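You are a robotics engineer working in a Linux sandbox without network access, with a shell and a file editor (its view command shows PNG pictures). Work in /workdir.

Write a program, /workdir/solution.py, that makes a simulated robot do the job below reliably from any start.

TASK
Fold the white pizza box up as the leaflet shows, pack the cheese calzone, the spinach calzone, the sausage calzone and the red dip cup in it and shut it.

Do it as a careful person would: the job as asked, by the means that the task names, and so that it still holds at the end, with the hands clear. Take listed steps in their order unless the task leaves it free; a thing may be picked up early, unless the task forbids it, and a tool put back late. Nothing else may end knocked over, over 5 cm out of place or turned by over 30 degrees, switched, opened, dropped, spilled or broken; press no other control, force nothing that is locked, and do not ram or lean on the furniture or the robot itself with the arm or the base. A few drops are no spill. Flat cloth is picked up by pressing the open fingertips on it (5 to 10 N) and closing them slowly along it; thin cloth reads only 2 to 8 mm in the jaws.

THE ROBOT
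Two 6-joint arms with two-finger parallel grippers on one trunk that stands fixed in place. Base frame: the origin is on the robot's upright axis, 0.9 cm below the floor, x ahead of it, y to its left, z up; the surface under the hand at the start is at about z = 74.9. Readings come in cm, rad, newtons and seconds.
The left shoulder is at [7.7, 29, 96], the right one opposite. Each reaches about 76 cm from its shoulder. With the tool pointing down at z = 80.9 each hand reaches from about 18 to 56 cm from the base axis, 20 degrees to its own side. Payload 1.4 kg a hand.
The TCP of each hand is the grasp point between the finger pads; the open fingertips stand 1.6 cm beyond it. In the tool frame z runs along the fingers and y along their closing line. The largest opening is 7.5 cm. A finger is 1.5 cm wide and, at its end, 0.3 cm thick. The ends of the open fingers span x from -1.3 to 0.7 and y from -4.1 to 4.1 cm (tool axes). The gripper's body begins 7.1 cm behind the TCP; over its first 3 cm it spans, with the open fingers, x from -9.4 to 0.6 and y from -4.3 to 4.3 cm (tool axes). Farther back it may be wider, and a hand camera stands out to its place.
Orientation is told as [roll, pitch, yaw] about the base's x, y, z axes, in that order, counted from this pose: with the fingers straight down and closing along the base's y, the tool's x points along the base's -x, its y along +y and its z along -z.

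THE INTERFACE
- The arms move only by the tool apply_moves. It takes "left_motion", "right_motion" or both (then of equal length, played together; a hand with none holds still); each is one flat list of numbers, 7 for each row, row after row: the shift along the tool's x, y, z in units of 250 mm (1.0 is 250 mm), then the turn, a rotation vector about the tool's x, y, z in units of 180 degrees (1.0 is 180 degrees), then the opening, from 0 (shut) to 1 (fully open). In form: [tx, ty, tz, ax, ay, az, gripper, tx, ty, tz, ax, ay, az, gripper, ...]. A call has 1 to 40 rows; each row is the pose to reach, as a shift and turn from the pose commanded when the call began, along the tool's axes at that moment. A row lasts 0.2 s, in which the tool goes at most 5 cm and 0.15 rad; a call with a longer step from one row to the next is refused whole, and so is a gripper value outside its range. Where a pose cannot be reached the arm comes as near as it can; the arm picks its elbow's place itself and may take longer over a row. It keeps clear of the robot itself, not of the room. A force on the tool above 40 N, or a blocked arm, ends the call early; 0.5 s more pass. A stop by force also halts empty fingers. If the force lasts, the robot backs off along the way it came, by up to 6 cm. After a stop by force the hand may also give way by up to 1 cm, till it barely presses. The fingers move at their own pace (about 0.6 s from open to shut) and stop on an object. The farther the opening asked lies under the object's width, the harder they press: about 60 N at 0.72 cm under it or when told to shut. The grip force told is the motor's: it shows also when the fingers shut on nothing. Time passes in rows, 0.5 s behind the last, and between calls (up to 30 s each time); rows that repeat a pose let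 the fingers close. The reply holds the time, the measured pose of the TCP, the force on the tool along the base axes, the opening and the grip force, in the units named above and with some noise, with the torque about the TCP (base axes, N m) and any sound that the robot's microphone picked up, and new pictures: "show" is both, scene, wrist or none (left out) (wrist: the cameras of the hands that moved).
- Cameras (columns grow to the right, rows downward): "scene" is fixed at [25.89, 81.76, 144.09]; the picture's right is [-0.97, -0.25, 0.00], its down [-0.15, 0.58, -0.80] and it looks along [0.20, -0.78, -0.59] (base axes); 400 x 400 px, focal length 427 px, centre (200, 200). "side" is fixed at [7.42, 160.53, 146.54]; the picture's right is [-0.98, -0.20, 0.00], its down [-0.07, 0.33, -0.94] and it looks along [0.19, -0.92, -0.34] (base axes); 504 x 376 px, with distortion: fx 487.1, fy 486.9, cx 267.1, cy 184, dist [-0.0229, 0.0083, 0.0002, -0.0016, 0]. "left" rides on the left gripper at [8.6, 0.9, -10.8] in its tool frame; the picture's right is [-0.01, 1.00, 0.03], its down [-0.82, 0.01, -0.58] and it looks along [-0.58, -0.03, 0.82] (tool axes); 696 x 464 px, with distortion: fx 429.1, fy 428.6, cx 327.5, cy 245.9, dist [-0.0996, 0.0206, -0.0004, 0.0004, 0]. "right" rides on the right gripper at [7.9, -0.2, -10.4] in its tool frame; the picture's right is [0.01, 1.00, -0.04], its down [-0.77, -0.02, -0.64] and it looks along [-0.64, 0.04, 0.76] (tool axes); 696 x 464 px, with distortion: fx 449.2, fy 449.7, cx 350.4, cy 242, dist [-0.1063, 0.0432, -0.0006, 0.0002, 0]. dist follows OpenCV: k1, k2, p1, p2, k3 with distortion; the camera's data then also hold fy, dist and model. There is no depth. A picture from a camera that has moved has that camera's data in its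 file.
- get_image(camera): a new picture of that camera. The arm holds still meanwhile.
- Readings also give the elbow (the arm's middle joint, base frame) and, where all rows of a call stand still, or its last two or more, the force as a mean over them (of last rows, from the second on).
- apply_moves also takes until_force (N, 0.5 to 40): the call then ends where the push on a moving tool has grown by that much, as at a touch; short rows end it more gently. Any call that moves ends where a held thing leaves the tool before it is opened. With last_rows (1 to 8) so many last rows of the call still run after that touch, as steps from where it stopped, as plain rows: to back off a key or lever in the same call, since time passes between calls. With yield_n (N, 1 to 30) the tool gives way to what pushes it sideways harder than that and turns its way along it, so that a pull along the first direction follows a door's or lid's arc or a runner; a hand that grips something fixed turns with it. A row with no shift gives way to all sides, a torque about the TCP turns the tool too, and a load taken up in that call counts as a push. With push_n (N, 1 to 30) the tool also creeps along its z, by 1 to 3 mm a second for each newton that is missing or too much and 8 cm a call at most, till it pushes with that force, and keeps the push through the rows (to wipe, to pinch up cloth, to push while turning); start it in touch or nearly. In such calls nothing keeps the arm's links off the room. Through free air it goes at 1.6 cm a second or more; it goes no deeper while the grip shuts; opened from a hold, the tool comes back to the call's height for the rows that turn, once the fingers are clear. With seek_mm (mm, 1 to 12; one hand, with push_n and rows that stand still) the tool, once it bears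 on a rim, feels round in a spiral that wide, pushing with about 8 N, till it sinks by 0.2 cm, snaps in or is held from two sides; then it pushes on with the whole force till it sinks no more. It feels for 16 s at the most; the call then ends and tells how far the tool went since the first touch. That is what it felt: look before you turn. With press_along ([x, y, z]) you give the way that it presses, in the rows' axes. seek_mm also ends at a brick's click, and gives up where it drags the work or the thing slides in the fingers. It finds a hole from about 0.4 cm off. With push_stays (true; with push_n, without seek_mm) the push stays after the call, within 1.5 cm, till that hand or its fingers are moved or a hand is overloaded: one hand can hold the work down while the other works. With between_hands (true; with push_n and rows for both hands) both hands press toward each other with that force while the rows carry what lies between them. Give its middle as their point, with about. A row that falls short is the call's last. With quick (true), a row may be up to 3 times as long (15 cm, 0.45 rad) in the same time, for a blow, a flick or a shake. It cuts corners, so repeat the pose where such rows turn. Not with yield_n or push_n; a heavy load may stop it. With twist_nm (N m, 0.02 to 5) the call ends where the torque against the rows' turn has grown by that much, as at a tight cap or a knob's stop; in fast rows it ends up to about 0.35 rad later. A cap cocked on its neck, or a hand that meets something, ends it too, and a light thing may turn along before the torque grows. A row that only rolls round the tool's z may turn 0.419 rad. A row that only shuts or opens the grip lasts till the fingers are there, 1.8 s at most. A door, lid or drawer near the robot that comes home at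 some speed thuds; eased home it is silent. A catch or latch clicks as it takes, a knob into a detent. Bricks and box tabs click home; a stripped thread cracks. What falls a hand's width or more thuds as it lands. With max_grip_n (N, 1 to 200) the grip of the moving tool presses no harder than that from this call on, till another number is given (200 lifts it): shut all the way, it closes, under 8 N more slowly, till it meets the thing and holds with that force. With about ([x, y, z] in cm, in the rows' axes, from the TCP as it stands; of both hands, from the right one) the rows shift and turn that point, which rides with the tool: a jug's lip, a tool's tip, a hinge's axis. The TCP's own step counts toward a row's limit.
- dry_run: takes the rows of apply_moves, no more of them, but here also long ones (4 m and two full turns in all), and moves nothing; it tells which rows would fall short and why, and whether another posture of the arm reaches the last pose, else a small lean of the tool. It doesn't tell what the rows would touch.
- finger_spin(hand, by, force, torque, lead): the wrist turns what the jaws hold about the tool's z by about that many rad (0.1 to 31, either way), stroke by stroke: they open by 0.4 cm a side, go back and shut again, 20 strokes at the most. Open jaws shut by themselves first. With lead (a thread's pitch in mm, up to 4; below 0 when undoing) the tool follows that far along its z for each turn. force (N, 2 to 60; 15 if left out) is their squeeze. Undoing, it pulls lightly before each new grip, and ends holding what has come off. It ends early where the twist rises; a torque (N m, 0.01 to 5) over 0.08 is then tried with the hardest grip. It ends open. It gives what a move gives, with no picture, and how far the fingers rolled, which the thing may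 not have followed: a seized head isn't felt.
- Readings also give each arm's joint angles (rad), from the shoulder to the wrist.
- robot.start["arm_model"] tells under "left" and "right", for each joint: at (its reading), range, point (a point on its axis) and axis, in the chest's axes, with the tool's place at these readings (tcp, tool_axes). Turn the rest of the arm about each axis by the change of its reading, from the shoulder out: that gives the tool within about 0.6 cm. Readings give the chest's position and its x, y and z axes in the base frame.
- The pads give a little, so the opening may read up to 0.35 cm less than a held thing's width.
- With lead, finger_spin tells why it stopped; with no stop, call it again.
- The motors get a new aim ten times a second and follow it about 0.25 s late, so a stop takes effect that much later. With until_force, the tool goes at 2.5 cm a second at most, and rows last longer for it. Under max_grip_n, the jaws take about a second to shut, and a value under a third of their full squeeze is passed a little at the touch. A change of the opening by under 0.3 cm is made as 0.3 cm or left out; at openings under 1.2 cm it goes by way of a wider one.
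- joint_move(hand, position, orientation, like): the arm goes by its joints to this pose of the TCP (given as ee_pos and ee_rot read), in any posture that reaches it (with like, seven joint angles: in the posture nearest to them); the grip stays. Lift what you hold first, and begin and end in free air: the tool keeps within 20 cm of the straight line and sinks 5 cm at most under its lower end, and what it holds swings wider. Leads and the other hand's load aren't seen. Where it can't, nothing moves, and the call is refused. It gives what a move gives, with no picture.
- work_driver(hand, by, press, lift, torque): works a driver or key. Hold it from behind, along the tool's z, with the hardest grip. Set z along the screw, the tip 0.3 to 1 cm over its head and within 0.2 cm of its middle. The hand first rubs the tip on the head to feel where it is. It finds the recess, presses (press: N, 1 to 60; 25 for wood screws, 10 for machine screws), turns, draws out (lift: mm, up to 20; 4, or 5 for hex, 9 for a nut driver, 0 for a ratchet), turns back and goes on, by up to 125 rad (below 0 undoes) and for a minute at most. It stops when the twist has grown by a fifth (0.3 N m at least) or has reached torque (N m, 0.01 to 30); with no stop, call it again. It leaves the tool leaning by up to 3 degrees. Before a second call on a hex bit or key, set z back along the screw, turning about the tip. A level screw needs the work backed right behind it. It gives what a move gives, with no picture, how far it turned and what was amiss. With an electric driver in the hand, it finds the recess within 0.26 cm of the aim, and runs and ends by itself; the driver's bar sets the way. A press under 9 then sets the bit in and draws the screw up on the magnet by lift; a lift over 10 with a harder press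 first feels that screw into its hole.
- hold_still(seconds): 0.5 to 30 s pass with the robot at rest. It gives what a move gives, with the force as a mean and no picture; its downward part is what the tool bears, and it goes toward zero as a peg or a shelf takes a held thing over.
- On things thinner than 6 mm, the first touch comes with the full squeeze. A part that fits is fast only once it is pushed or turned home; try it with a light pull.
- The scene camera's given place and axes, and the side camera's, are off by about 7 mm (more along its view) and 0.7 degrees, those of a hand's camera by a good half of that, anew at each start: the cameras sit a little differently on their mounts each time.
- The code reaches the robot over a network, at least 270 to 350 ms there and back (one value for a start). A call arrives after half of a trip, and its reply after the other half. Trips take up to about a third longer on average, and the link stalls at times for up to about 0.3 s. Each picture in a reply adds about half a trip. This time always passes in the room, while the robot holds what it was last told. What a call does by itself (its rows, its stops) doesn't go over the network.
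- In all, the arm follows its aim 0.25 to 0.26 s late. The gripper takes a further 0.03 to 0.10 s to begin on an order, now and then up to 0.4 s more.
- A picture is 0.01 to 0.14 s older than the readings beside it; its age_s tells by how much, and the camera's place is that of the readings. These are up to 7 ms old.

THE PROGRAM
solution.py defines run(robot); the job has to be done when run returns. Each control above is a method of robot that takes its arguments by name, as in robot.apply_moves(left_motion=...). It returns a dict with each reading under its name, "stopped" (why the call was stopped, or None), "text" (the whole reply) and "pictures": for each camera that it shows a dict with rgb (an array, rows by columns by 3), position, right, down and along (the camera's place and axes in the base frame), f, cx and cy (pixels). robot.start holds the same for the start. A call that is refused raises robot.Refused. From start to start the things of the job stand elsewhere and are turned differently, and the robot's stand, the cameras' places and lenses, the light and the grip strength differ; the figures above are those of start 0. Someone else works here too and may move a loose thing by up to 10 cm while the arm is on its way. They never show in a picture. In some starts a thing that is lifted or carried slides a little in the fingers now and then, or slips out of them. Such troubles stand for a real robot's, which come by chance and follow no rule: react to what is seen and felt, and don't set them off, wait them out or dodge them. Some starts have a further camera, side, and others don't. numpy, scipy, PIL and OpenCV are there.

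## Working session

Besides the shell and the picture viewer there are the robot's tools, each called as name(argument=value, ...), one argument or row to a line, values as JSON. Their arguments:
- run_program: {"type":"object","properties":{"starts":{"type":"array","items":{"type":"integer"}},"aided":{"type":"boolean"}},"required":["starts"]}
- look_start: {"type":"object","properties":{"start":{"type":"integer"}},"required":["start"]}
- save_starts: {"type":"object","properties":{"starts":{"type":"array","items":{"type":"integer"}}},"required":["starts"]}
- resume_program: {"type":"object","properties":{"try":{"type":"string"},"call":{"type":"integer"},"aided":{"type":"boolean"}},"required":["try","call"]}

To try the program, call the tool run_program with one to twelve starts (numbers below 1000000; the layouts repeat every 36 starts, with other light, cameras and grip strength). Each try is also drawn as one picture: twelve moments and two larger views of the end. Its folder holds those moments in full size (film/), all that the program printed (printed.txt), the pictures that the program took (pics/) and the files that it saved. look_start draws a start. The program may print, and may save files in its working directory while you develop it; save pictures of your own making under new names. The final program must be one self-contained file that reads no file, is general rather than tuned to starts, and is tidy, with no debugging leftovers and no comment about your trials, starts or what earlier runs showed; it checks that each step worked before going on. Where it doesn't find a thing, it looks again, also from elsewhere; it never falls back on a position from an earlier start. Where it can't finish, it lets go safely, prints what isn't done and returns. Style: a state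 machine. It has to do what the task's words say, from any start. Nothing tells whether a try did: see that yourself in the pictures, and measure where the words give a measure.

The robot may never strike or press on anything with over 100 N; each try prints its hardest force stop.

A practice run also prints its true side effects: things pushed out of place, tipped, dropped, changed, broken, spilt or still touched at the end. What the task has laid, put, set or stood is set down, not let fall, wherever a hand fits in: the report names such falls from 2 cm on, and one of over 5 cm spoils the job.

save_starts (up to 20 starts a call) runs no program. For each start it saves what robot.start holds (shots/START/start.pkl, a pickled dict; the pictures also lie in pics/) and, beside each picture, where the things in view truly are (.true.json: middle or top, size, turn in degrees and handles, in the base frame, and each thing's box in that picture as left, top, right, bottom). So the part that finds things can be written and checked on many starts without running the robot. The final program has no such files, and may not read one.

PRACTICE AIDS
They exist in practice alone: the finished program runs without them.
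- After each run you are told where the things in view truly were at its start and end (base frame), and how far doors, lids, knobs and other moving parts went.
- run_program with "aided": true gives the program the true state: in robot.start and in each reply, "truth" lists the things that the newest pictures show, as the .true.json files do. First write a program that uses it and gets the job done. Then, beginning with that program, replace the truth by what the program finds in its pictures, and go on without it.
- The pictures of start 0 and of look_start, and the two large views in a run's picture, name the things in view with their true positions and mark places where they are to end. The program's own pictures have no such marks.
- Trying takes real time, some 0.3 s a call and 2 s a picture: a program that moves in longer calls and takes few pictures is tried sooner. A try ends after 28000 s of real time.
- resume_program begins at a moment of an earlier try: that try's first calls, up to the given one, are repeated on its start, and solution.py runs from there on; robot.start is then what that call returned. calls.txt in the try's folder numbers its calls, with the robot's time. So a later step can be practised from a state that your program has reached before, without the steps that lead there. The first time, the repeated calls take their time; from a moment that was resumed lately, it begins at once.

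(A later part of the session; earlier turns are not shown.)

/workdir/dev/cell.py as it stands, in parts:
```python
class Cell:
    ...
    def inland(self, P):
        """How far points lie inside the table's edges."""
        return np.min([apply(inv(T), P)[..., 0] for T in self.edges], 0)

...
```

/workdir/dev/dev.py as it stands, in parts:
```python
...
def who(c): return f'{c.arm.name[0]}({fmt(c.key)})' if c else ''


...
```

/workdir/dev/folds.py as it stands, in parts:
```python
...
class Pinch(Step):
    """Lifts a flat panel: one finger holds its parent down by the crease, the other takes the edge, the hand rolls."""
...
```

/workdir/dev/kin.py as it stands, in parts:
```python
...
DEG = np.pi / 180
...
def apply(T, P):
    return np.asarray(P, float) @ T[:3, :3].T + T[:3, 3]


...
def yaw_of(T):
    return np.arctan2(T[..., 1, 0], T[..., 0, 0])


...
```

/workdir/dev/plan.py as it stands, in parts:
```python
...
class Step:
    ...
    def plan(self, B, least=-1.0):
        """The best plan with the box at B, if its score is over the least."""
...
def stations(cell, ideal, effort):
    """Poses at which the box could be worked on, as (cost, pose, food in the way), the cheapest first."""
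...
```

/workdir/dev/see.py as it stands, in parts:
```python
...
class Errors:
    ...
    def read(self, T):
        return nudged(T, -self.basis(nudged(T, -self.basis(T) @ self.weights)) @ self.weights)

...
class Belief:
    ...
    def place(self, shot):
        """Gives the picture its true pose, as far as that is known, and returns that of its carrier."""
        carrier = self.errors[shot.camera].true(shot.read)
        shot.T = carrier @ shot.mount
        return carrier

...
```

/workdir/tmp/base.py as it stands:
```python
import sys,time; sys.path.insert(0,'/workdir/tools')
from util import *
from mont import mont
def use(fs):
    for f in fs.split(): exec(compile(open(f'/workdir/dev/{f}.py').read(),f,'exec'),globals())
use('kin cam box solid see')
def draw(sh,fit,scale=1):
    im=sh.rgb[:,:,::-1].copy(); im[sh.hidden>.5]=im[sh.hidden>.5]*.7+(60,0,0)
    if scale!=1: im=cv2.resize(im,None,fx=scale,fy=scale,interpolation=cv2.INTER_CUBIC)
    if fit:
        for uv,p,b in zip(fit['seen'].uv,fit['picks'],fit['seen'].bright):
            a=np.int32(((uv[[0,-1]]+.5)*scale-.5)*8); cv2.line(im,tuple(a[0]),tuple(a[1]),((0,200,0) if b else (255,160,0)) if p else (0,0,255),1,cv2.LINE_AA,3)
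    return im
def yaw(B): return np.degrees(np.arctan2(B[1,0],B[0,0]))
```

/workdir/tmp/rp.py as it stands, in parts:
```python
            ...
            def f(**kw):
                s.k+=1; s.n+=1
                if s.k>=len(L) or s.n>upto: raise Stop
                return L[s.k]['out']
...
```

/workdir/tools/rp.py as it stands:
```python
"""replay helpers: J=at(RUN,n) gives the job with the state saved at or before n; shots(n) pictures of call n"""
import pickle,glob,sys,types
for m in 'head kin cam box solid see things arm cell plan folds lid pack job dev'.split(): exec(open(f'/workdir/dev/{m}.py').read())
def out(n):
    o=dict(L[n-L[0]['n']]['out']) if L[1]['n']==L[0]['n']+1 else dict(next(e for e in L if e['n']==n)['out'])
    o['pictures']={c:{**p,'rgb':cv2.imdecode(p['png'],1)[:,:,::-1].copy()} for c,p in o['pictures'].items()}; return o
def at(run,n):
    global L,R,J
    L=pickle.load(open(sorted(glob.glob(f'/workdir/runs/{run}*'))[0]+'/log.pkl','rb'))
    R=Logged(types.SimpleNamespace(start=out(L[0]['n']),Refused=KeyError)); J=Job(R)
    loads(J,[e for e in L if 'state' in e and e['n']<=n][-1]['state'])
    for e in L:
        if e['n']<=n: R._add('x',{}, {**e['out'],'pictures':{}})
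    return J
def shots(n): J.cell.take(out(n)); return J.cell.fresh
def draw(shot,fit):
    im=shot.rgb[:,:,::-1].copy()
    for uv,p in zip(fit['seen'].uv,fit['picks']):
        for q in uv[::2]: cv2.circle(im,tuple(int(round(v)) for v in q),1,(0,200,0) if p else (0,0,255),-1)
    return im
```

```bash
cd /workdir && cat dev/plan.py; cut -c1-200 runs/092_start390/notes.txt | tail -48
```

```text
Choice = collections.namedtuple("Choice", "score arm key poses spheres blockers")
Plan = collections.namedtuple("Plan", "score work help")
NO_PLAN = Plan(-9.0, None, None)
# Where the weight of the blank acts, in the box frame.
WEIGHT = np.array([0.0, 8.5, 0.0])


def stances(tilts, step):
    """Orientations of the hand, by (tilt, direction of the tilt, turn about the fingers)."""
    return {(t, a, s): rot(rz(a * DEG) @ Y * t * DEG) @ rz(s * DEG) @ DOWN
            for t in tilts for a in range(0, 360, step if t else 360) for s in range(0, 360, step)}


STANCES = stances((0, 15, 30, 42), 45)


def middle(name):
    """Where the middle of a panel's free edge lies along its crease."""
    outline = PANELS[name][3]
    y = apply(inv(crease(name)), np.c_[outline, np.zeros(len(outline))])[:, 1]
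    return (y.min() + y.max()) / 2 + (1.5 * np.sign(y.sum()) if "wing" in name else 0)


def upright(fore, flip):
    """Tool orientation in a crease's frame: closing across the crease, leaning along it."""
    return aim((0, 0, 0), (0, np.tan(fore * DEG), -1), (0, flip, 0))[:3, :3]


def corner(R, y=0.0):
    """The lower corner of a fingertip, in the tool frame."""
    return np.array([0.6 if R[2, 0] < 0 else -0.6, y, 1.55])


def placed(R, place, y=0.0):
    return frame(R, place - R @ corner(R, y))


def leaning(fore, flip, roll, place, finger=0.0):
    """Pose, in a crease's frame, with the fingertip that stands so far outward at a place; and that fingertip."""
    U = upright(fore, flip)
    R, y = bent(roll)[:3, :3] @ U, np.sign(U[0, 1]) * finger
    return placed(R, np.asarray(place, float), y), corner(R, y)


class Ways:
    """The ways in which a hand can do something: for each key a cost and the poses passed, at these openings."""

    def __init__(self, keys, cost, poses, widths, touching=(), margin=1.0):
        self.keys = list(keys)
        self.cost = np.array([cost(*key) for key in self.keys], float)
        self.poses = np.array([poses(*key) for key in self.keys])
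        self.widths, self.touching, self.margin = np.array(widths, float), touching, margin
        self.marks = []

    def resting(self, point, cost):
        """Adds a cost that depends on how far inside the table's edges a point of each way lies."""
        self.marks.append((np.array([point(*key) for key in self.keys]), cost))
        return self

    def rank(self, cell, arm, B, tried=()):
        """The choices that this arm has with the box at B, the best first. What was tried before counts less."""
        cost = self.cost + sum(more(cell.inland(apply(B, points))) for points, more in self.marks)
        for name, key in tried:
            cost = cost + 0.25 * (name == arm.name) * np.mean(np.array(self.keys) == np.array(key), 1) ** 2
        P = B @ self.poses
        Q = arm.chain.ik(P)[0]
        room = arm.chain.ik(arm.err.roughly_read(P, Q))[1].min(1)
        smooth = np.abs(np.diff(Q, axis=1)).max((1, 2), initial=0) < 2
        ease = np.minimum(room / 0.35, 1)
        fit = np.nonzero(smooth & (room > 0.06) & (ease - cost > -0.4))[0]
        if not len(fit):
            return []
        S = arm_spheres(arm.chain, Q[fit], self.widths)
        own, bulk, sparse, S = own_gap(arm.chain, S), S[:, :, BULK], S[:, :, SPARSE], S.reshape(len(fit), -1, 4)
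        blocks = Blocks(cell.fixed() + [b for n, b in box_blocks(B, cell.ang).items()
                                        if n not in self.touching and b[0][2, 2] < 0.999])
        free = np.min([own, (blocks.gap(bulk) - self.margin) / 2, (lowest(bulk) - cell.table - 0.6) / 1.2], (0, 2))
        low = S[..., 2] - S[..., 3] < cell.table + 4
        hit = np.zeros((len(fit), len(cell.food)), bool)
        for k, food in enumerate(cell.food):
            hit[np.nonzero(low)[0][gap_between(S[low][:, None], food.spheres(cell.table)) < self.margin], k] = True
        score = np.minimum(ease[fit], free) - cost[fit] - 2 * hit @ [food.toll for food in cell.food]
        return [Choice(score[k], arm, self.keys[fit[k]], self.poses[fit[k]], sparse[k],
                       list(itertools.compress(cell.food, hit[k]))) for k in np.argsort(-score) if free[k] > 0]

    def best(self, cell, *arms):
        choices = [choice for arm in arms for choice in self.rank(cell, arm, cell.B)[:1]]
        return max(choices, key=lambda choice: choice.score, default=None)


@functools.cache
def holds(*ys):
    """The ways to hold the blank down with shut fingers."""
    return Ways([(x, y, *stance) for x in (-6, 0, 6) for y in ys for stance in STANCES],
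                lambda x, y, tilt, *_: 0.004 * tilt,
                lambda x, y, *stance: [placed(STANCES[stance], np.array([x, y, z])) for z in (CARD / 2, 6)],
                0).resting(lambda x, y, *_: (x, y, 0), lambda inland: 9 * (inland < 2))


def view(cell, arm, point, distance, width=0.0, slant=np.zeros(3)):
    """A picture of a point from about this far above, slanting either way along a direction as far as the arm can."""
    mount = cell.mounts[arm.name]
    sight = unit(mount[:3, :3] @ (0, -0.22 if width else -0.28, 1))

    def cost(*stance):
        return 0.6 * min(np.linalg.norm(STANCES[stance] @ sight + unit(Z + s * slant)) for s in (1, -1))

    def poses(*stance):
        R = STANCES[stance]
        return [inv(cell.B) @ frame(R, point - R @ (mount[:3, 3] + distance * sight))]

    choice = Ways(STANCES, cost, poses, width, margin=2).best(cell, arm)
    if not choice:
        return []
    cell.park(arm.other)
    arm.go(cell.B @ choice.poses[0], width, show="wrist")
    return cell.fresh


def overview(cell, point, distance, slant=np.zeros(3)):
    """Pictures of a point of the box by both hands in turn."""
    return [shot for arm in cell.arms.values()
            for shot in view(cell, arm, apply(cell.B, point), distance, slant=cell.B[:3, :3] @ slant)]


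def press(arm, T, force):
    """Lowers the fingertips to the pose T and presses them down."""
    arm.line([above(T, 1), T, above(T, -0.4)], step=1.2)
    arm.bear(-force * Z)


class Step:
    """A piece of work on the box, by one hand (ways) and perhaps with the help of the other (helps)."""

    ways = helps = swept = None
    STATION = (40.5, 15, 177)

    def __init__(self, cell, name):
        self.cell, self.name, self.C, self.changes = cell, name, crease(name, cell.ang), [name]
        self.tried = cell.tried[type(self).__name__, name]

    @property
    def H(self):
        """The frame of the crease, in the base frame."""
        return self.cell.B @ self.C

    def mismatch(self, key, places):
        """The cost of the helping hand being at these places while the other works in this way."""
        return 0.0

    def plan(self, B, least=-1.0):
        """The best plan with the box at B, if its score is over the least."""
        best = NO_PLAN
        for arm in self.cell.arms.values():
            works = [w for w in self.ways.rank(self.cell, arm, B, self.tried)[:60] if w.score > max(least, best.score)]
            if works and not self.helps:
                best = Plan(works[0].score, works[0], None)
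            helps = [h for h in self.helps.rank(self.cell, arm.other, B) if not h.blockers] if works and self.helps else []
            if not helps:
                continue
            scores = np.array([h.score for h in helps])
            places, spheres = np.array([h.poses[0, :3, 3] for h in helps]), np.array([h.spheres[0] for h in helps])
            if self.swept:
                scores -= 9 * (self.swept.gap(moved(inv(B), spheres)) < 1.5)
            for work in works:
                both = np.minimum(scores, work.score) - self.mismatch(work.key, places)
                fit = np.nonzero(both > max(least, best.score + 0.02))[0]
                if len(fit):
                    gap = gap_between(spheres[fit], work.spheres.reshape(-1, 4))
                    both = np.where(gap > 4, np.minimum(both[fit], (gap - 4) / 4), -9)
                    k = (both + 0.001 * np.minimum(gap, 20)).argmax()
                    best = max(best, Plan(both[k], work, helps[fit[k]]), key=lambda plan: plan.score)
        return best

    def perform(self, plan):
        cell, arm = self.cell, plan.work.arm
        self.tried.append((arm.name, plan.work.key))
        cell.park(arm if plan.help else arm.other)
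        if plan.help:
            self.hold(plan.help)
        self.work(arm, plan.work.key, plan)
        if plan.help:
            arm.other.rise(7)
        cell.box.loosen(0.6, 1.5)
        self.review(arm)

    def review(self, arm):
        """Finds out from two pictures how far the work has got."""
        cell = self.cell
        T, low, high = box_blocks(cell.B, cell.ang)[self.name]
        point = apply(T, (low + high) / 2)
        point += 3 * unit(cell.B[:3, 3] - point)
        shots = [shot for slant in (0, 1) for shot in view(cell, arm, point, 36, slant=slant * self.H[:3, 0])
                 or view(cell, arm.other, point, 36, slant=slant * self.H[:3, 0])]
        cell.inspect(shots, self.changes)
        cell.watch(shots)

    def hold(self, choice):
        """The helping hand presses the blank down."""
        self.approach(choice.arm, choice.poses[1], 0)
        press(choice.arm, self.cell.B @ choice.poses[0], 20)
        self.cell.box.loosen(0.3, 0.5)

    def approach(self, arm, pose, width):
        """Goes to a pose over the box and checks there that it has not moved."""
        arm.go(self.cell.B @ pose, width, show="wrist")
        self.cell.confirm_box()


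def handles(cell):
    return [n for n in ("side+", "side-") if cell.ang[n] > 55]


class Move(Step):
    """Grips a raised panel and slides the box by it toward a place. A panel that is bent too far is set back by that."""

    # The angle at which each panel is gripped, and the largest at which it may stay.
    ANGLES = {"side": (87, 91.5), "wing": (93, 101), "flap": (72, 77)}

    def __init__(self, cell, name, target):
        super().__init__(cell, name)
        self.way = way = inv(cell.B) @ target
        C = self.C @ bent(self.ANGLES[name.rstrip("+-")][0] - 90) @ shift(0, middle(name), 0)

        def poses(tilt, flip, u, share):
            grip = C @ leaning(tilt * flip, flip, 0, (0, u, 2.5))[0]
            return [above(between(np.eye(4), way, t * share), z) @ grip for t, z in ((0, 6), (0, 0), (0.5, 0), (1, 0), (1, 6))]

        self.ways = Ways(itertools.product(range(-40, 21, 10), (1, -1), (0, -3, 3), (1, 0.5)),
                         lambda tilt, flip, u, share: 0.005 * abs(tilt) + 0.02 * abs(u) + 1.2 * (1 - share),
                         poses, 4.5, PANELS)

    def work(self, arm, key, plan):
        cell, (hover, grip) = self.cell, plan.work.poses[:2]
        self.approach(arm, hover, 5)
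        arm.line(cell.B @ grip, step=1)
        arm.settle(0.4)
        arm.jaws(0, 6, max_grip_n=35)
        if arm.width < 0.08:
            raise Fault(f"the {self.name} is not between the fingers")
        start, end = cell.B, between(cell.B, cell.B @ self.way, key[3])
        if apart(start, end)[0] > 0.1 or apart(start, end)[1] > 0.01:
            arm.line([above(between(start, end, t), 0.7) @ grip for t in np.linspace(0, 1, 6)] + [end @ grip], 1, 0.04)
        cell.shift_box(end)
        arm.jaws(4, max_grip_n=200)
        arm.rise(7)
        self.tried.clear()


class Drag(Step):
    """Slides the blank toward a place, without turning it, by the fingertips pressed on it."""

    def __init__(self, cell, target):
        super().__init__(cell, "back")
        self.changes = []
        way = apply(inv(cell.B) @ target, WEIGHT) - WEIGHT
        self.along = unit(way + 1e-6)
        self.way = way + 0.8 * self.along

        def cost(x, y, tilt, turn):
            arm = (x, y, 0) - WEIGHT
            return 0.06 * abs(cross(arm, self.along)[2]) - 0.01 * min(arm @ self.along, 0) + 0.004 * abs(tilt)

        def poses(x, y, tilt, turn):
            return [placed(rz(turn * DEG) @ rot(Y * tilt * DEG) @ DOWN, (x, y, z) + t * self.way)
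                    for t, z in ((0, 6), (0, CARD / 2), (1, CARD / 2), (1, 6))]

        self.ways = Ways(itertools.product((0, -5, 5), (-2, 3, 8, 13, 19), range(-30, 31, 15), range(0, 360, 45)),
                         cost, poses, 7.5)
        for t in (0, 1):
            self.ways.resting(lambda x, y, *_: (x, y, 0) + t * self.way, lambda inland: 9 * (inland < 5))

    def work(self, arm, key, plan):
        cell = self.cell
        self.approach(arm, plan.work.poses[0], 7.5)
        press(arm, cell.B @ plan.work.poses[1], 14)
        start, R = arm.pose(), cell.B[:3, :3]
        arm.nudge(R @ self.way, 0.8, push=R @ self.along * 6 - 14 * Z, loose=True)
        cell.shift_box(shift(*(arm.pose() - start)[:3, 3] * (1, 1, 0) - R @ self.along * 0.8) @ cell.B)
        arm.rise(8)


def outline_spheres(angles):
    """Small spheres along the edges of all panels, in the box frame."""
    rims = {n: np.r_[rim_points(PANELS[n][3], 2.5)[0], PANELS[n][3]] for n in PANELS}
    P = np.vstack([apply(T, np.c_[rims[n], np.zeros(len(rims[n]))]) for n, T in unfold(angles).items()])
    return np.c_[P, np.full(len(P), 0.1)]


def stations(cell, ideal, effort):
    """Poses at which the box could be worked on, as (cost, pose, food in the way), the cheapest first."""
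    s = -np.sign(cell.B[0, 0])
    x, y, yaw = ideal[0], s * ideal[1], 90 + s * (ideal[2] - 90)

    def price(B):
        return 0.012 * np.hypot(B[0, 3] - x, B[1, 3] - y) + 0.006 * abs(wrap(yaw_of(B) - yaw * DEG)) / DEG

    yield price(cell.B), cell.B, []
    outline = outline_spheres(cell.ang)
    fixed, loose = Blocks(cell.fixed()), [f for f in cell.food if not cell.in_box(f)]
    turns = {k: yaw + 8 * k for k in range(-5, 6)} if handles(cell) else {0: yaw_of(cell.B) / DEG}
    grid = [level(x + 2.5 * i, y + 3 * j, turns[k], cell.B[2, 3])
            for i, j, k in itertools.product(range(-4, 7), range(-5, 6), turns)
            if max(abs(i), abs(j), abs(k)) < 2 or (i + j + k) % 2 == 0]
    for B in sorted(grid, key=price):
        if cell.inland(apply(B, [WEIGHT, (0, 0, 0)])).min() < 6:
            continue
        swept = moved(np.array([between(cell.B, B, t) for t in np.linspace(0, 1, 9)]), outline)
        gaps = [fixed.gap(swept) - 1] + [gap_between(swept, f.spheres(cell.table)) for f in loose]
        close = [(gap[1:] < min(1.5, gap[0] - 0.2)).any() for gap in gaps]
        if not close[0]:
            yield price(B) + effort, B, list(itertools.compress(loose, close[1:]))


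def best_station(cell, step, plan, effort):
    """Where to do a step that has this plan where the box is, if moving costs that effort; and what food is in the way."""
    best, budget = (-np.inf, None, None), 60
    for cost, B, blockers in stations(cell, step.STATION, effort):
        if 0.6 - cost < best[0] or budget == 0:
            break
        cost += sum(food.toll for food in blockers)
        if 0.6 - cost > best[0]:
            there = plan if B is cell.B else step.plan(B, max(best[0] + cost, -1))
            budget -= best[0] > -np.inf
            if there.work and min(there.score, 0.6) - cost > best[0]:
                best = (min(there.score, 0.6) - cost, B, blockers + there.work.blockers)
    if best[1] is None:
        raise Fault(f"the {step.name} is out of reach")
    return best[1:]
[42] 27 Pinch s+ r(-30,1,3,46)  v0.66 ^48 s+=21(22) be+=0(0) | 44.6 15.6 160 e-0.2,-0.3,0
[69] 42 Sweep s+ l(-10,1,3,-20) r(-6,4,42,90,225) v0.76 m0.0 sw75/6 sw145/7 ^144 s+=82(82) be+=-7(0) | 44.9 15.5 160 e-0.5,-0.2,-0
[77] 69 Move s+ l(0,-1,0,1)  v1.00 ^86 s+=82(83) be+=-7(0) | 40.3 14.8 176 e-0.1,-0.3,-0
[90] 77 Pinch s- l(-10,-1,0,46)  v0.71 ^5 s-=5(8) be-=0(0) | 38.4 14.8 180 e-0.5,-0.6,1
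[104] 90 Pinch s- l(0,-1,6,46)  v0.79 ^52 s-=22(23) be-=0(0) | 36.7 14.6 183 e-0.4,-0.5,0
[137] 104 Sweep s- l(-30,1,0,-10) r(0,8,30,45,135) v0.51 m-0.1 sw76/6 sw146/11 ^143 s-=84(86) be-=-5(-5) | 37.1 15.2 184 e-0.5,-0.3,0
[151] 137 Pinch inner l(0,1,2.5,46)  v0.70 ^40 inner=16(18) rim=-0(0) | 36.7 14.8 184 e-0.1,0.0,-0
[170] 151 Ear fe- l(15,270,270) r(-6,26,0,0,180) v0.89 sw152/7 ^152 fe-=81(81) s-=77(78) | 37.0 15.0 184 e-0.4,-0.2,-0
[190] 170 Ear be- r(30,45,225) l(0,-8,30,315,225) v0.77 sw172/8 ^170 be-=91(92) s-=74(74) | 37.3 14.9 183 e-0.2,-0.2,1
[199] 190 Move s- l(-30,1,0,1)  v0.85 ^87 s-=85(84) be-=91(91) | 40.5 15.2 178 e-0.2,-0.3,0
[220] 199 Ear fe+ l(15,180,270) r(-6,26,15,90,180) v0.86 sw155/8 ^155 fe+=81(82) s+=78(79) | 40.4 15.1 177 e-0.1,-0.2,1
[240] 220 Ear be+ l(15,225,90) r(-6,26,42,90,180) v0.55 sw171/7 ^170 be+=89(89) s+=76(77) | 40.5 15.4 178 e-0.2,-0.4,0
[247] 240 Move s+ l(0,-1,0,1)  v1.00 ^86 s+=83(84) be+=89(89) | 40.6 15.5 178 e-0.1,-0.4,0
[283]   heard click, click
[291] 247 Roll front l(0,1,5) r(0,4,30,90,270) v0.32 sw169/7 sw261/9 ^91 front=90(90) rim=81(86) inner=98(94) s+=89(89) s-=89(89) fe+=90(90) fe-=90(90) | 41.1 15.6 177 e-0.4,-0.3,-0
[308] 291 Pinch w- r(0,1,-4,46)  v0.74 ^16 w-=16(16) | 40.8 15.6 175 e-0.5,-0.3,0
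[339] 308 Sweep w- r(20,-1,-3,-10) l(0,22,42,315,45) v0.44 m0.1 sw77/6 sw167/7 ^172 w-=99(99) | 41.4 15.0 174 e-0.2,-0.3,1
[348] 339 Move s+ l(0,-1,0,1)  v1.00 ^89 s+=89(89) be+=89(91) | 47.4 27.2 169 e-0.5,-0.3,0
[356] 348 Move s+ l(0,1,0,1)  v1.00 ^89 s+=89(89) be+=89(91) | 47.5 27.1 169 e-0.5,-0.2,0
[364] 356 Move s+ l(0,1,0,1)  v1.00 ^89 s+=89(89) be+=89(91) | 47.1 27.0 169 e-0.5,-0.2,0
[372] 364 Move s+ l(0,1,0,1)  v1.00 ^89 s+=89(89) be+=89(91) | 47.4 27.1 169 e-0.5,-0.2,-0
[380] 372 Move s+ l(0,1,0,1)  v1.00 ^89 s+=89(89) be+=89(91) | 47.4 27.3 169 e-0.4,-0.3,-0
[388] 380 Move s+ l(0,1,0,1)  v1.00 ^89 s+=89(89) be+=89(91) | 47.3 27.1 169 e-0.5,-0.2,-0
[396] 388 Move s+ l(0,1,0,1)  v1.00 ^89 s+=89(89) be+=89(91) | 47.3 27.2 169 e-0.5,-0.3,1
[404] 396 Move s+ l(0,1,0,1)  v1.00 ^89 s+=89(89) be+=89(91) | 47.2 27.2 169 e-0.5,-0.2,1
[412] 404 Move s+ l(0,1,0,1)  v1.00 ^89 s+=89(89) be+=89(91) | 47.2 27.3 169 e-0.5,-0.3,1
[420] 412 Move s+ l(0,1,0,1)  v1.00 ^89 s+=89(89) be+=89(88) | 47.4 27.4 169 e-0.5,-0.3,1
[428] 420 Move s+ l(0,1,0,1)  v1.00 ^89 s+=89(89) be+=89(88) | 47.2 27.2 169 e-0.5,-0.3,1
[436] 428 Move s+ l(0,1,0,1)  v1.00 ^89 s+=89(89) be+=89(88) | 47.3 27.1 169 e-0.6,-0.3,-0
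[444] 436 Move s+ l(0,1,0,1)  v1.00 ^89 s+=89(89) be+=89(88) | 47.2 27.1 169 e-0.5,-0.2,-0
[452] 444 Move s+ l(0,1,0,1)  v1.00 ^89 s+=89(89) be+=89(88) | 47.4 27.2 169 e-0.5,-0.3,-0
[460] 452 Move s+ l(0,1,0,1)  v1.00 ^89 s+=89(89) be+=89(88) | 47.2 27.3 169 e-0.5,-0.3,1
[468] 460 Move s+ l(0,1,0,1)  v1.00 ^89 s+=89(89) be+=89(87) | 47.4 27.3 169 e-0.5,-0.3,1
[476] 468 Move s+ l(0,1,0,1)  v1.00 ^89 s+=89(89) be+=89(87) | 47.2 27.2 169 e-0.5,-0.3,1
[484] 476 Move s+ l(0,1,0,1)  v1.00 ^89 s+=89(89) be+=89(87) | 47.2 27.1 169 e-0.5,-0.3,1
[492] 484 Move s+ l(0,1,0,1)  v1.00 ^89 s+=89(89) be+=89(87) | 47.2 27.1 169 e-0.4,-0.2,1
[500] 492 Move s+ l(0,1,0,1)  v1.00 ^89 s+=89(89) be+=89(87) | 47.1 27.1 169 e-0.5,-0.3,1
[508] 500 Move s+ l(0,1,0,1)  v1.00 ^89 s+=89(89) be+=89(87) | 47.2 27.2 169 e-0.5,-0.2,1
[516] 508 Move s+ l(0,1,0,1)  v1.00 ^89 s+=89(89) be+=89(87) | 47.5 27.3 169 e-0.6,-0.3,1
[524] 516 Move s+ l(0,1,0,1)  v1.00 ^89 s+=89(89) be+=89(87) | 47.3 27.2 169 e-0.5,-0.3,1
[532] 524 Move s+ l(0,1,0,1)  v1.00 ^89 s+=89(89) be+=89(87) | 47.2 27.2 169 e-0.6,-0.2,1
[540] 532 Move s+ l(0,1,0,1)  v1.00 ^89 s+=89(89) be+=89(87) | 47.3 27.3 169 e-0.6,-0.3,1
[548] 540 Move s+ l(0,1,0,1)  v1.00 ^89 s+=89(89) be+=89(87) | 47.3 27.2 169 e-0.5,-0.2,1
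[556] 548 Move s+ l(0,1,0,1)  v1.00 ^89 s+=89(89) be+=89(87) | 47.2 27.4 169 e-0.5,-0.3,1
[564] 556 Move s+ l(0,1,0,1)  v1.00 ^89 s+=89(89) be+=89(87) | 47.2 27.2 169 e-0.5,-0.2,1
[572] 564 Move s+ l(0,-1,0,1)  v1.00 ^89 s+=89(89) be+=89(89) | 47.4 27.1 169 e-0.5,-0.4,0
[580] 572 Move s+ l(0,1,0,1)  v1.00 ^89 s+=89(89) be+=89(89) | 47.6 27.3 169 e-0.6,-0.3,0
[587] END FLAPS faults 0 cpu 343
```

```bash
cd /workdir && cat dev/folds.py
```

```text
def touch_down(arm, T, spot):
    """Lowers a fingertip until it rests lightly on what lies under it at the pose T."""
    arm.line(above(T, -0.6), step=0.8)
    arm.bear(-4 * Z, spot, 2)
    arm.accept()


class Pinch(Step):
    """Lifts a flat panel: one finger holds its parent down by the crease, the other takes the edge, the hand rolls."""

    LEAN, PRESS, DRAW, SQUEEZE = 3.3, 24, 6.5, 18

    def __init__(self, cell, name):
        super().__init__(cell, name)
        self.depth, self.middle = depth_of(name) - CARD * (name == "inner"), middle(name)
        self.inside = 6.95 - self.depth
        places = (0, -2.5, 2.5) if name == "inner" else (0, -3, 3, -6, 6) if "side" in name else (0, -4, 4)

        def poses(*key):
            return ([self.pose(key, 7.5, -self.inside, -self.LEAN, z)[0] for z in (7, CARD / 2)]
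                    + [self.pose(key, self.depth, 0, roll)[0] for roll in (key[3] / 2, key[3])])

        def mark(x):
            return lambda fore, flip, u, roll: apply(self.C, (x, u + self.middle, 0))

        self.ways = Ways(itertools.product(range(-40, 41, 10), (1, -1), places, (46, 36)),
                         lambda fore, flip, u, roll: 0.01 * abs(fore) + 0.015 * abs(u) + 0.015 * (46 - roll),
                         poses, (7.5, 7.5, 6, 6), family(name))
        self.ways.resting(mark(-1.2), lambda inland: 9 * (inland < 1))
        self.ways.resting(mark(self.depth), lambda inland: 0.35 * (np.abs(inland) < 1.6))

    def pose(self, key, width, x, roll, z=CARD / 2):
        T, spot = leaning(key[0], key[1], roll, (x, key[2] + self.middle, z), -width / 2 - 0.1)
        return self.C @ T, spot

    def work(self, arm, key, plan):
        cell = self.cell
        self.approach(arm, plan.work.poses[0], 7.5)
        T, spot = self.pose(key, 7.5, -self.inside, -self.LEAN)
        T, (out, along) = cell.B @ T, self.H[:3, :2].T
        arm.line(above(T, 2))
        arm.settle(0.2)
        arm.line([above(T, 1), T, above(T, -0.25)], step=0.8)
        # The fingers close while they press lightly, as they would chatter under the full push.
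        arm.bear(-6 * Z, spot * (1, 0.3, 1), 2)
        arm.send([arm.cmd] * 6, np.linspace(7.5, self.depth + 1.0, 7)[1:], loose=True)
        arm.bear(-self.PRESS * Z - self.DRAW / 2 * out, spot * (1, 0.3, 1))
        spot, start = self.pose(key, arm.width, 0, 0)[1], arm.pose()
        arm.jaws(0, loose=True, max_grip_n=12)
        if arm.width > self.depth - 0.8:
            rolls = np.r_[0, np.linspace(0, key[3], key[3] // 4 + 1)]
            arm.through([hinge(apply(start, spot), -along, roll * DEG) @ start for roll in rolls],
                        -self.PRESS * Z - self.DRAW * out, [spot] * len(rolls), max_grip_n=self.SQUEEZE)
        arm.jaws(min(arm.width + 0.35, 7.5), loose=True, max_grip_n=200)
        arm.accept()
        arm.line([arm.pose()] * 2 + [above(arm.pose(), 1.2)], loose=True)
        arm.line([above(arm.pose(), 3), cell.B @ plan.work.poses[0]], width=7.5, loose=True)
        cell.ang[self.name] = 15


class Fold(Step):
    """A step in which a finger pushes a panel round its crease."""

    def swing(self, arm, start, end, pose, push, lead=20, steer=False):
        """Follows pose(angle) = (pose, fingertip, opening), each stretch from where the hand has truly got to."""
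        box, grid = self.cell.box, np.arange(start, end + 8)
        track = np.array([apply(inv(self.C) @ T, spot) * (1, 0, 1) for T, spot, _ in map(pose, grid)])
        angle, extra, bias, stuck = start, 0.0, np.zeros(3), 0
        for _ in range(30):
            to, force, held = min(angle + lead, end + 4), push(angle + 5), arm.other.pose()
            poses, spots, widths = zip(*map(pose, np.linspace(angle, to, 4)[1:]))
            more = extra * unit(force)
            give = shift(*arm.GIVE * more)
            arm.through([give @ shift(*self.H[:3, :3] @ bias) @ box.B @ T for T in poses], force + more, spots, widths, hold=0)
            # Where the box slides, it takes the fingers along that hold it down.
            box.B = shift(*(apply(arm.other.pose(), TIP) - apply(held, TIP)) * (1, 1, 0)) @ box.B
            tip = spots[-1] * (1, arm.width / max(widths[-1], 0.1), 1)
            off = track - apply(inv(give @ self.H) @ arm.pose(), tip) * (1, 0, 1)
            k = np.linalg.norm(off, axis=1).argmin()
            stuck = (stuck + 1) * (extra == 9 and grid[k] < angle + 2)
            angle, bias = grid[k], steer * np.clip(0.9 * bias + 0.5 * off[k], -0.8, 0.8)
            # The push grows while the panel lags, and drops at once when it comes free.
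            extra = np.clip(extra + np.clip(2.5 * (to - angle) / lead - 0.75, -1, 1.5), 0, 9 if angle < to + 15 else 1)
            if angle >= end - 5 or stuck == 3:
                break
        return angle

    def passes(self, *angles):
        """The panel, with all that hangs on it, at these angles."""
        return Blocks([box_blocks(np.eye(4), {**self.cell.ang, self.name: a})[n] for a in angles for n in family(self.name)])

    def across(self, angle):
        """The direction in which a panel at this angle moves on."""
        return (self.H @ bent(angle))[:3, 2]


class Sweep(Fold):
    """Bends a lifted panel so far over, with the outer finger of the open hand, that it springs back to upright."""

    # The crease's torque (N cm) for each degree by which it is strained.
    SPRING = 0.4

    def __init__(self, cell, name, top):
        super().__init__(cell, name)
        self.top, self.start, self.depth, self.middle = top, cell.ang[name], depth_of(name), middle(name)
        self.changes, self.swept = family(name), self.passes(100, 125, 150, 170)

        def poses(*key):
            return [above(self.pose(key, angle, out)[0], z) for angle, out, z in
                    ((self.start, 1.2, 6), (self.start, 1.2, 0), (90, 0, 0), (top + 5, 0, 0), (80, 3.5, 6))]

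        self.ways = Ways(itertools.product(range(-40, 41, 10), (1, -1), (0, -3, 3, -6, 6), (-20, -10, -4)),
                         lambda fore, flip, u, roll: 0.005 * abs(fore) + 0.02 * abs(u) + 0.1 * (roll > -5),
                         poses, 7.5, family(name))
        self.ways.resting(lambda fore, flip, u, roll: apply(self.C, (0, u + self.middle, 0)), lambda inland: 0.15 * (inland < 2))
        self.helps = holds(18, 22, 26, 30, 34) if PANELS[name][0] == "lid" else holds(-8, -4, 0, 4, 8)

    def mismatch(self, key, places):
        return 0.04 * np.abs(apply(inv(self.C), places)[:, 1] - self.middle - key[2])

    def pose(self, key, angle, out=0.0, under=2.2):
        """The finger bears on the panel's edge with its pad or, when the panel leans away, on its face with its tip."""
        fore, flip, u, roll = key
        if angle < 90 + roll:
            p = apply(bent(angle), (self.depth, 0, -CARD / 2))
            p = p - bent(roll)[:3, 2] * min(under, p[2])
        else:
            p = apply(bent(angle), (self.depth - under, 0, -CARD / 2 - 0.15 * np.sin((angle - 90 - roll) * DEG)))
        T, spot = leaning(fore, flip, roll, p + (out, u + self.middle, 0), 3.75)
        return self.C @ T, spot, 7.5

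    def work(self, arm, key, plan):
        cell = self.cell
        self.approach(arm, plan.work.poses[0], 7.5)
        start, out = cell.ang[self.name], self.H[:3, 0]
        under = self.meet_edge(arm, key, start)
        arm.other.bear(5 * out - 20 * Z)
        if start < 70:
            self.swing(arm, start, 80, lambda a: self.pose(key, a, np.interp(a, (35, 70), (0, -0.4)), under),
                       lambda a: self.across(a) * np.interp(a - start, (0, 50), (1.5, 3)) - out * np.interp(a, (35, 70), (6.5, 0)))
        self.bend_over(arm, key, start)
        arm.accept()
        arm.line([shift(*1.5 * out + 4 * Z) @ arm.pose(), cell.B @ plan.work.poses[-1]], 1, loose=True)
        cell.ang[self.name] = 0.6 * self.top

    def meet_edge(self, arm, key, start):
        """Brings the finger to the panel's edge, along the table if that is low; tells how far its tip is under it."""
        cell, out, height = self.cell, self.H[:3, 0], self.depth * np.sin(start * DEG)
        T, spot, _ = self.pose(key, start, 1.2, height)
        on_table = height < 2.6 and cell.inland(apply(cell.B @ T, spot)) > 1
        under = height if on_table else min(2.1, height - 0.45)
        T = cell.B @ self.pose(key, start, 1.2, under)[0]
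        arm.line(above(T, under + 2))
        arm.settle(0.5)
        if on_table:
            touch_down(arm, T, spot)
        else:
            arm.line(T, step=0.8)
            arm.settle(0.2)
        T, force = cell.B @ self.pose(key, start, 0, under)[0], np.interp(start, (30, 60), (5, 0))
        arm.line(T, 0.4, push=-force * out - on_table * Z, spot=spot)
        if start < 30:
            # A low panel does not give way, so the touch tells where its crease is.
            miss = (apply(arm.pose(), spot) - apply(T, spot)) @ (self.H @ bent(key[3]))[:3, 0] + force * arm.GIVE
            self.C = self.C @ shift(np.clip(miss, -0.7, 0.9), 0, 0)
        return under

    def bend_over(self, arm, key, start):
        """The fingertip keeps its height till the panel leans well away, or it would slide down into the crease."""
        def under(angle):
            return np.interp(angle, (90, 125), (1.85, 1.5))

        def push(angle):
            strain = np.clip(angle - start, 5, 0.4 * angle + 12)
            return (self.C @ bent(angle))[:3, 2] * self.SPRING * strain / (self.depth - under(angle))

        def pose(angle):
            T, spot, width = self.pose(key, angle, 0, under(angle))
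            return shift(*arm.GIVE * push(angle)) @ T, spot, width

        self.swing(arm, 70, self.top, pose, lambda angle: self.cell.B[:3, :3] @ push(angle), 14, True)
        # The crease sets while it is held.
        arm.jaws(7.5, 12, loose=True)


def overhang(R, way):
    """How far the shut fingers stand out in this level direction beyond their tip."""
    S = moved(frame(R), finger_spheres(0))
    up, ahead = S[:, 2] - S[:, 2].min(), S[:, :3] @ way + S[:, 3]
    return ahead[up < 4].max() - ahead[up < 0.4].max()


def touching(T, block, away):
    """The tool pose, moved away until its shut fingers just touch the block."""
    s = np.arange(-0.5, 7, 0.05)
    hit = np.nonzero(Blocks([block]).gap(moved(T, finger_spheres(0)) + s[:, None, None] * np.r_[away, 0]) < 0)[0]
    return shift(*away * (s[hit[-1]] if len(hit) else 0)) @ T


class Ear(Fold):
    """Bends an ear of a raised side in with the shut fingers."""

    def __init__(self, cell, name, top):
        super().__init__(cell, name)
        self.top, self.start, self.angles, self.side = top, cell.ang[name], dict(cell.ang), PANELS[name][0]
        self.depth, self.middle = depth_of(name), middle(name)
        face = {a: (self.C @ bent(a))[:3, 2] for a in (self.start, 0, 50, 100, top)}
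        self.tips = [apply(self.C @ bent(a), (self.depth - 1.7, self.middle, -out)) + z * Z for a, out, z in
                     ((self.start, 2.5, 5), (self.start, 2.5, -1), (45, 0.5, -1), (90, 0.5, 0), (top, 0.5, 0), (70, 0.5, 5))]

        def cost(*key):
            R = STANCES[key]
            return 0.004 * key[0] + 0.2 * overhang(R, face[top]) + 0.03 * sum(overhang(R, face[a]) for a in (0, 50, 100))

        def poses(*key):
            back = face[self.start] * overhang(STANCES[key], face[self.start])
            return [placed(STANCES[key], tip - back * (k < 2)) for k, tip in enumerate(self.tips)]

        self.ways = Ways([key for key, R in STANCES.items() if overhang(R, face[top]) < 1.5 and overhang(R, face[0]) < 2.2],
                         cost, poses, 0, family(self.side))
        self.helps, self.swept = holds(-8, 0, 8, 18, 26), self.passes(45, 90, 120, top)

    def mismatch(self, key, places):
        return 9 * (np.linalg.norm(places[:, :2] - self.tips[4][:2], axis=1) < 7)

    def pose(self, key, angle, out=0.0):
        P = self.C @ bent(angle)
        tip = apply(P, (self.depth - np.interp(angle, (40, 100), (1.3, 1.9)), self.middle, 0))
        away = unit(P[:3, 2] * (-1, -1, 0))
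        T = touching(placed(STANCES[key], tip - np.interp(angle, (40, 100), (1.4, 0.5)) * Z),
                     box_blocks(np.eye(4), {**self.angles, self.name: angle})[self.name], away)
        return shift(*away * out) @ T, TIP, 0

    def work(self, arm, key, plan):
        cell, up = self.cell, shift(*5 * self.C[:3, 1] * np.sign(self.C[2, 1]))
        self.approach(arm, up @ self.pose(key, self.start, 1.3)[0], 0)
        start = cell.ang[self.name]
        first = self.pose(key, start, 1.5)[0]
        arm.line([cell.B @ up @ first, cell.B @ first], step=1)
        arm.settle(0.2)
        self.swing(arm, start - 10, self.top, lambda a: self.pose(key, a),
                   lambda a: self.across(a) * 0.007 * max(a, 20), 28)
        back = [cell.B @ self.pose(key, a)[0] for a in np.linspace(self.top, 0.55 * self.top - 15, 7)]
        arm.accept()
        arm.line(back)
        arm.rise(6)
        cell.ang[self.name] = 0.55 * self.top


class Roll(Fold):
    """Raises the front wall, rolls the inner wall over the front ears and presses its tabs home.

    The hand's path is told by the inner wall's slope, the sum of the three creases' angles.
    """

    HEEL = np.array([-9.0, 0, -7.1])
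    STATION = (40.5, 9, 177)

    def __init__(self, cell):
        super().__init__(cell, "front")
        front, bend = cell.ang["front"], cell.ang["rim"] + cell.ang["inner"]
        self.start = front + bend
        self.fronts = (front, front + 8, max(front + 10, 76))
        self.slopes = np.add(self.fronts, (bend, max(bend + 15, 35), max(bend + 15, 50)))
        self.level = max(self.slopes[-1], 172)

        def poses(*key):
            return ([above(self.carried(key, a, out)[0], z) for a, out, z in ((self.start, 1.5, 5), (self.start, 1.5, 0), (120, 0, 0))]
                    + [self.rolled(key, a)[0] for a in (180, 268)] + [self.heeled(key, 31)])

        self.ways = Ways([(fore * s, s, u * s) for fore in range(-30, 11, 10) for s in (1, -1) for u in (3.5, 5)],
                         lambda fore, flip, u: 0.005 * abs(fore) + 0.02 * abs(u), poses, (0, 0, 0, 5, 5, 2), PANELS)
        self.ways.resting(lambda fore, flip, u: apply(self.C, (12.5, u, 0)), lambda inland: 0.2 * (inland < 1.5) + 0.3 * (np.abs(inland) < 1.5))
        self.helps = holds(1, 4)

    def mismatch(self, key, places):
        return 0.02 * np.abs(places[:, 0])

    def straddled(self, key, slope, front, reach, lean, gap=None, out=0.0):
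        """One finger is this far along the inner wall; the other is shut on it, or backs the front wall at a gap."""
        rim = np.interp(slope, (20, 60, 200, 270), (0, 12, 14, 70))
        P = bent(front) @ shift(5.31, 0, 0) @ bent(rim) @ shift(0.68, 0, 0) @ bent(slope - front - rim)
        p = apply(P, (reach, 0, -0.3))
        if slope < 95 - lean:
            edge, along = apply(P, (5.27, 0, -0.3)), bent(95 - lean)[:3, 0]
            p = edge - along * min(5.27 - reach, edge[2] / along[2])
        width = 0 if gap is None else np.clip((5.31 * np.cos(front * DEG) + gap - p[0]) / np.cos(lean * DEG), 1.3, 7.5)
        T, spot = leaning(key[0], key[1], -lean, p + (out, key[2], 0), -width / 2 - 0.1)
        return self.C @ T, spot, width

    def carried(self, key, a, out=0.0):
        return self.straddled(key, a, np.interp(a, self.slopes, self.fronts), np.interp(a, (100, 150), (3.4, 3.7)),
                              np.interp(a, (90, 175), (35, 26)), np.interp(a, (110, 150), (0, 1.2)) if a > 110 else None, out)

    def rolled(self, key, a):
        return self.straddled(key, a, np.interp(a, (180, 230), (77, 86)), np.interp(a, (235, 260), (3.6, 3.3)),
                              np.interp(a, (180, 200, 240), (30, 17, 0)), 0.1)

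    def heeled(self, key, tilt):
        return self.C @ leaning(tilt * key[1], key[1], 0, (-0.34, key[2], 2.6))[0]

    def work(self, arm, key, plan):
        cell = self.cell
        self.approach(arm, plan.work.poses[0], self.carried(key, self.start)[2])
        self.get_under(arm, key)
        cell.clicks = 0
        if self.raise_wall(arm, key):
            cell.ang["front"] = 48
            if self.roll_over(arm, key):
                self.press_home(arm)
        self.let_go(arm)

    def get_under(self, arm, key):
        """Brings the fingertip under the inner wall, along the table if its edge is low."""
        cell, out = self.cell, self.H[:3, 0]
        T, spot, _ = self.carried(key, self.start)
        height, T = apply(T, spot)[2], cell.B @ T
        inland = cell.inland(apply(T, spot) + 1.5 * out)
        if height > 1 or inland < 1:
            T = above(T, 0 if height > 1 else -0.5 if inland < -1.5 else 0.2)
            arm.line(shift(*1.8 * out if self.start < 110 else -1.5 * self.across(self.start)) @ T)
            arm.settle(0.3)
            arm.line(T)
            return
        T = shift(*1.5 * out - height * Z) @ T
        arm.line(above(T, 2))
        arm.settle(0.5)
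        touch_down(arm, T, spot)
        high = lowest(moved(arm.pose(), finger_spheres(arm.width))) + 0.12 - cell.table
        arm.offset = arm.offset @ shift(0, 0, 0.6 * np.clip(high, -0.7, 0.7))
        arm.nudge(-1.7 * out, 0.4, push=-5 * out - Z, spot=spot)

    def raise_wall(self, arm, key):
        """Lifts the inner wall, and with it the front wall, and lays it level; tells whether that worked."""
        def push(a):
            here, there = (apply(self.cell.B @ T, spot) for T, spot, _ in (self.carried(key, a), self.carried(key, a + 8)))
            return unit(there - here) * np.interp(a, (150, 178), (3, 7)) - self.H[:3, 0] * np.interp(a, (20, 90), (3.5, 0))

        return self.swing(arm, self.start, self.level, lambda a: self.carried(key, a), push, steer=True) > 150

    def roll_over(self, arm, key):
        """Draws the outer finger up to the front wall and rolls the inner wall down; tells whether the jaws hold both."""
        B = self.cell.B
        rows = np.linspace((self.level, 76, 3.7, 26, 1.2), (self.level + 4, 77, 3.6, 30, 0.1), 6)
        poses, spots, widths = zip(*(self.straddled(key, *row) for row in rows))
        arm.through([B @ T for T in poses], -7 * Z, spots, widths)
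        if self.swing(arm, self.level, 258, lambda a: self.rolled(key, a),
                      lambda a: -Z * np.interp(a, (215, 250), (9, 4)), steer=True) < 235:
            return False
        arm.accept()
        arm.line([B @ self.heeled(key, key[0] * key[1])] * 3, width=1.25, loose=True)
        arm.line([B @ self.heeled(key, t) for t in np.linspace(key[0] * key[1], 29, 8)], turn=0.07, loose=True)
        return 0.55 < arm.width < 2

    def press_home(self, arm):
        """A firm squeeze brings the tabs over their slots; when the jaws open, the heel of the hand drives them in."""
        for forces in ((22, 22), (25, 13), (26, 7), (27, 17), (29, 10), (29, 3), (24, 20), (26, 15), (29, 15)):
            for width, force in zip((0.3, 1.3), forces):
                arm.jaws(width, 4, loose=True)
                arm.bear(-force * Z, self.HEEL)
            if self.cell.clicks >= 2:
                break

    def let_go(self, arm):
        arm.bear((0, 0, 0))
        arm.jaws(max(arm.width, 5), loose=True)
        arm.rise(8)


class Latch(Roll):
    """Presses the tabs home where the front wall stays rolled without their having clicked."""

    def __init__(self, cell):
        Step.__init__(self, cell, "front")
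        self.ways = Ways([(0, s, u * s) for s in (1, -1) for u in (2, 3.5, 5)], lambda fore, flip, u: 0.02 * abs(u),
                         lambda *key: [above(self.heeled(key, 29), z) for z in (6, 0)], 4, PANELS)
        self.helps = holds(1, 4)

    def work(self, arm, key, plan):
        self.approach(arm, plan.work.poses[0], 4)
        arm.line(self.cell.B @ above(plan.work.poses[1], 0.8), step=1)
        arm.settle(0.3)
        self.press_home(arm)
        self.let_go(arm)
```

```bash
cd /workdir && cat > tmp/b.py <<'E'
exec(open('/workdir/tools/rp.py').read())
for n in (339,364):
    J=at('092_start390',n); c=J.cell
    st=Pinch(c,'wing+'); print('B',c.B[:2,3],yaw_of(c.B)/DEG,[(f.place.round(),f.toll) for f in c.food])
    k=0
    for cost,B,bl in stations(c,st.STATION,0.2):
        p=st.plan(B)
        if p.work or B is c.B: print(k,B[:2,3].round(1),round(yaw_of(B)/DEG),f'{cost:.2f}',len(bl),f'{p.score:.2f}',who(p.work), f'{c.inland(apply(B,(9.7-1.2,27,0))):.1f}')
        k+=1
    print(k)
E
python3 tmp/b.py | awk 'NR<45 || /^B/ || /^0 /' 
```

```text
B [41.42135564 14.97032055] 174.15548458787265 [(array([ 50., -34.]), 0.12), (array([74., 46.]), 0.12), (array([47., 54.]), 0.12), (array([ 58., -12.]), 0.12)]
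0 [41.4 15. ] 174 0.03 0 -9.00  -6.6
19 [40.5 15. ] -167 0.30 1 0.04 l(40,-1,4,36) 0.9
20 [48. 12.] 177 0.30 2 0.49 r(-30,1,-4,36) 0.5
21 [48. 18.] 177 0.30 1 0.55 r(-30,1,0,36) 1.6
24 [45.5 12. ] -175 0.32 2 0.25 r(-20,-1,-4,36) 1.6
25 [45.5 18. ] -175 0.32 1 0.39 r(-40,1,-4,36) 2.7
28 [50.5 15. ] 177 0.32 1 0.45 r(-40,1,0,36) 3.5
31 [43. 21.] -175 0.33 1 0.48 r(-30,1,-4,36) 0.7
34 [48. 15.] -175 0.34 1 -0.39 r(-20,-1,0,36) 4.6
36 [50.5  9. ] 177 0.34 2 0.39 r(-40,1,-4,36) 2.4
37 [50.5 21. ] 177 0.34 1 0.39 r(-40,1,4,36) 4.6
39 [48. 24.] 177 0.34 1 0.55 r(-30,1,0,36) 2.7
41 [43. 12.] -167 0.34 1 -0.15 r(-20,-1,-4,36) 2.8
42 [43. 18.] -167 0.34 1 -0.23 r(-20,-1,-4,36) 3.9
45 [53. 12.] 177 0.35 2 -0.11 r(-40,1,-4,36) 5.4
46 [53. 18.] 177 0.35 1 0.39 r(-40,1,-4,36) 6.5
51 [45.5 27. ] 177 0.36 0 0.49 r(-30,1,-4,36) 0.8
53 [48.  9.] -175 0.36 2 -0.07 r(-20,-1,-4,36) 3.5
54 [48. 21.] -175 0.36 1 -0.24 r(-40,1,-4,36) 5.7
58 [40.5 21. ] -167 0.37 1 0.39 l(40,-1,4,36) 2.0
60 [45.5 24. ] -175 0.37 1 0.45 r(-40,1,0,36) 3.8
64 [50.5 18. ] -175 0.37 1 -0.40 r(-40,1,-4,36) 7.6
66 [50.5 18. ] 169 0.37 1 0.59 r(-20,1,-4,36) 0.8
68 [55.5 15. ] 177 0.38 1 -0.02 r(-40,1,-4,36) 8.4
70 [40.5 18. ] -159 0.38 1 -0.15 l(40,-1,4,36) 5.4
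73 [53.  6.] 177 0.38 2 -0.16 r(-20,-1,4,36) 4.3
74 [53. 24.] 177 0.38 1 0.45 r(-40,1,0,36) 7.6
75 [50.5  3. ] 177 0.39 2 0.22 r(-20,-1,-4,36) 1.3
76 [50.5 27. ] 177 0.39 1 0.14 r(-30,1,0,36) 5.7
86 [55.5  9. ] 177 0.39 2 -0.28 r(-40,1,-4,36) 7.3
87 [55.5 21. ] 177 0.39 1 0.15 r(-40,1,0,36) 9.5
90 [43. 27.] -175 0.40 1 0.49 l(30,-1,4,36) 1.8
93 [53. 15.] 169 0.40 1 0.63 r(-20,1,0,36) 2.7
95 [48. 30.] 177 0.40 1 0.55 r(-30,1,0,36) 3.8
97 [43.  6.] -167 0.41 2 0.03 r(0,1,0,36) 1.8
98 [43. 24.] -167 0.41 1 0.04 l(40,-1,4,36) 5.0
103 [50.5 24. ] 169 0.41 1 0.65 r(-20,1,0,36) 1.9
110 [53.  9.] 169 0.41 2 0.55 r(-30,1,0,36) 1.6
111 [53. 21.] 169 0.41 1 0.63 r(-20,1,0,36) 3.8
114 [48.  3.] -175 0.42 2 -0.13 r(-10,-1,-4,36) 2.4
115 [48. 27.] -175 0.42 1 0.04 l(40,-1,4,36) 6.8
117 [48. 27.] 169 0.42 0 0.59 r(-20,1,-4,36) 0.0
119 [38. 21.] -159 0.42 1 0.14 l(20,-1,-4,36) 3.4
B [47.08746583 27.01713853] 168.81810710259708 [(array([ 50., -34.]), 0.12), (array([47., 54.]), 0.12), (array([74., 46.]), 0.12), (array([ 58., -12.]), 0.12)]
0 [47.1 27. ] 169 0.21 0 -9.00  -1.0
```

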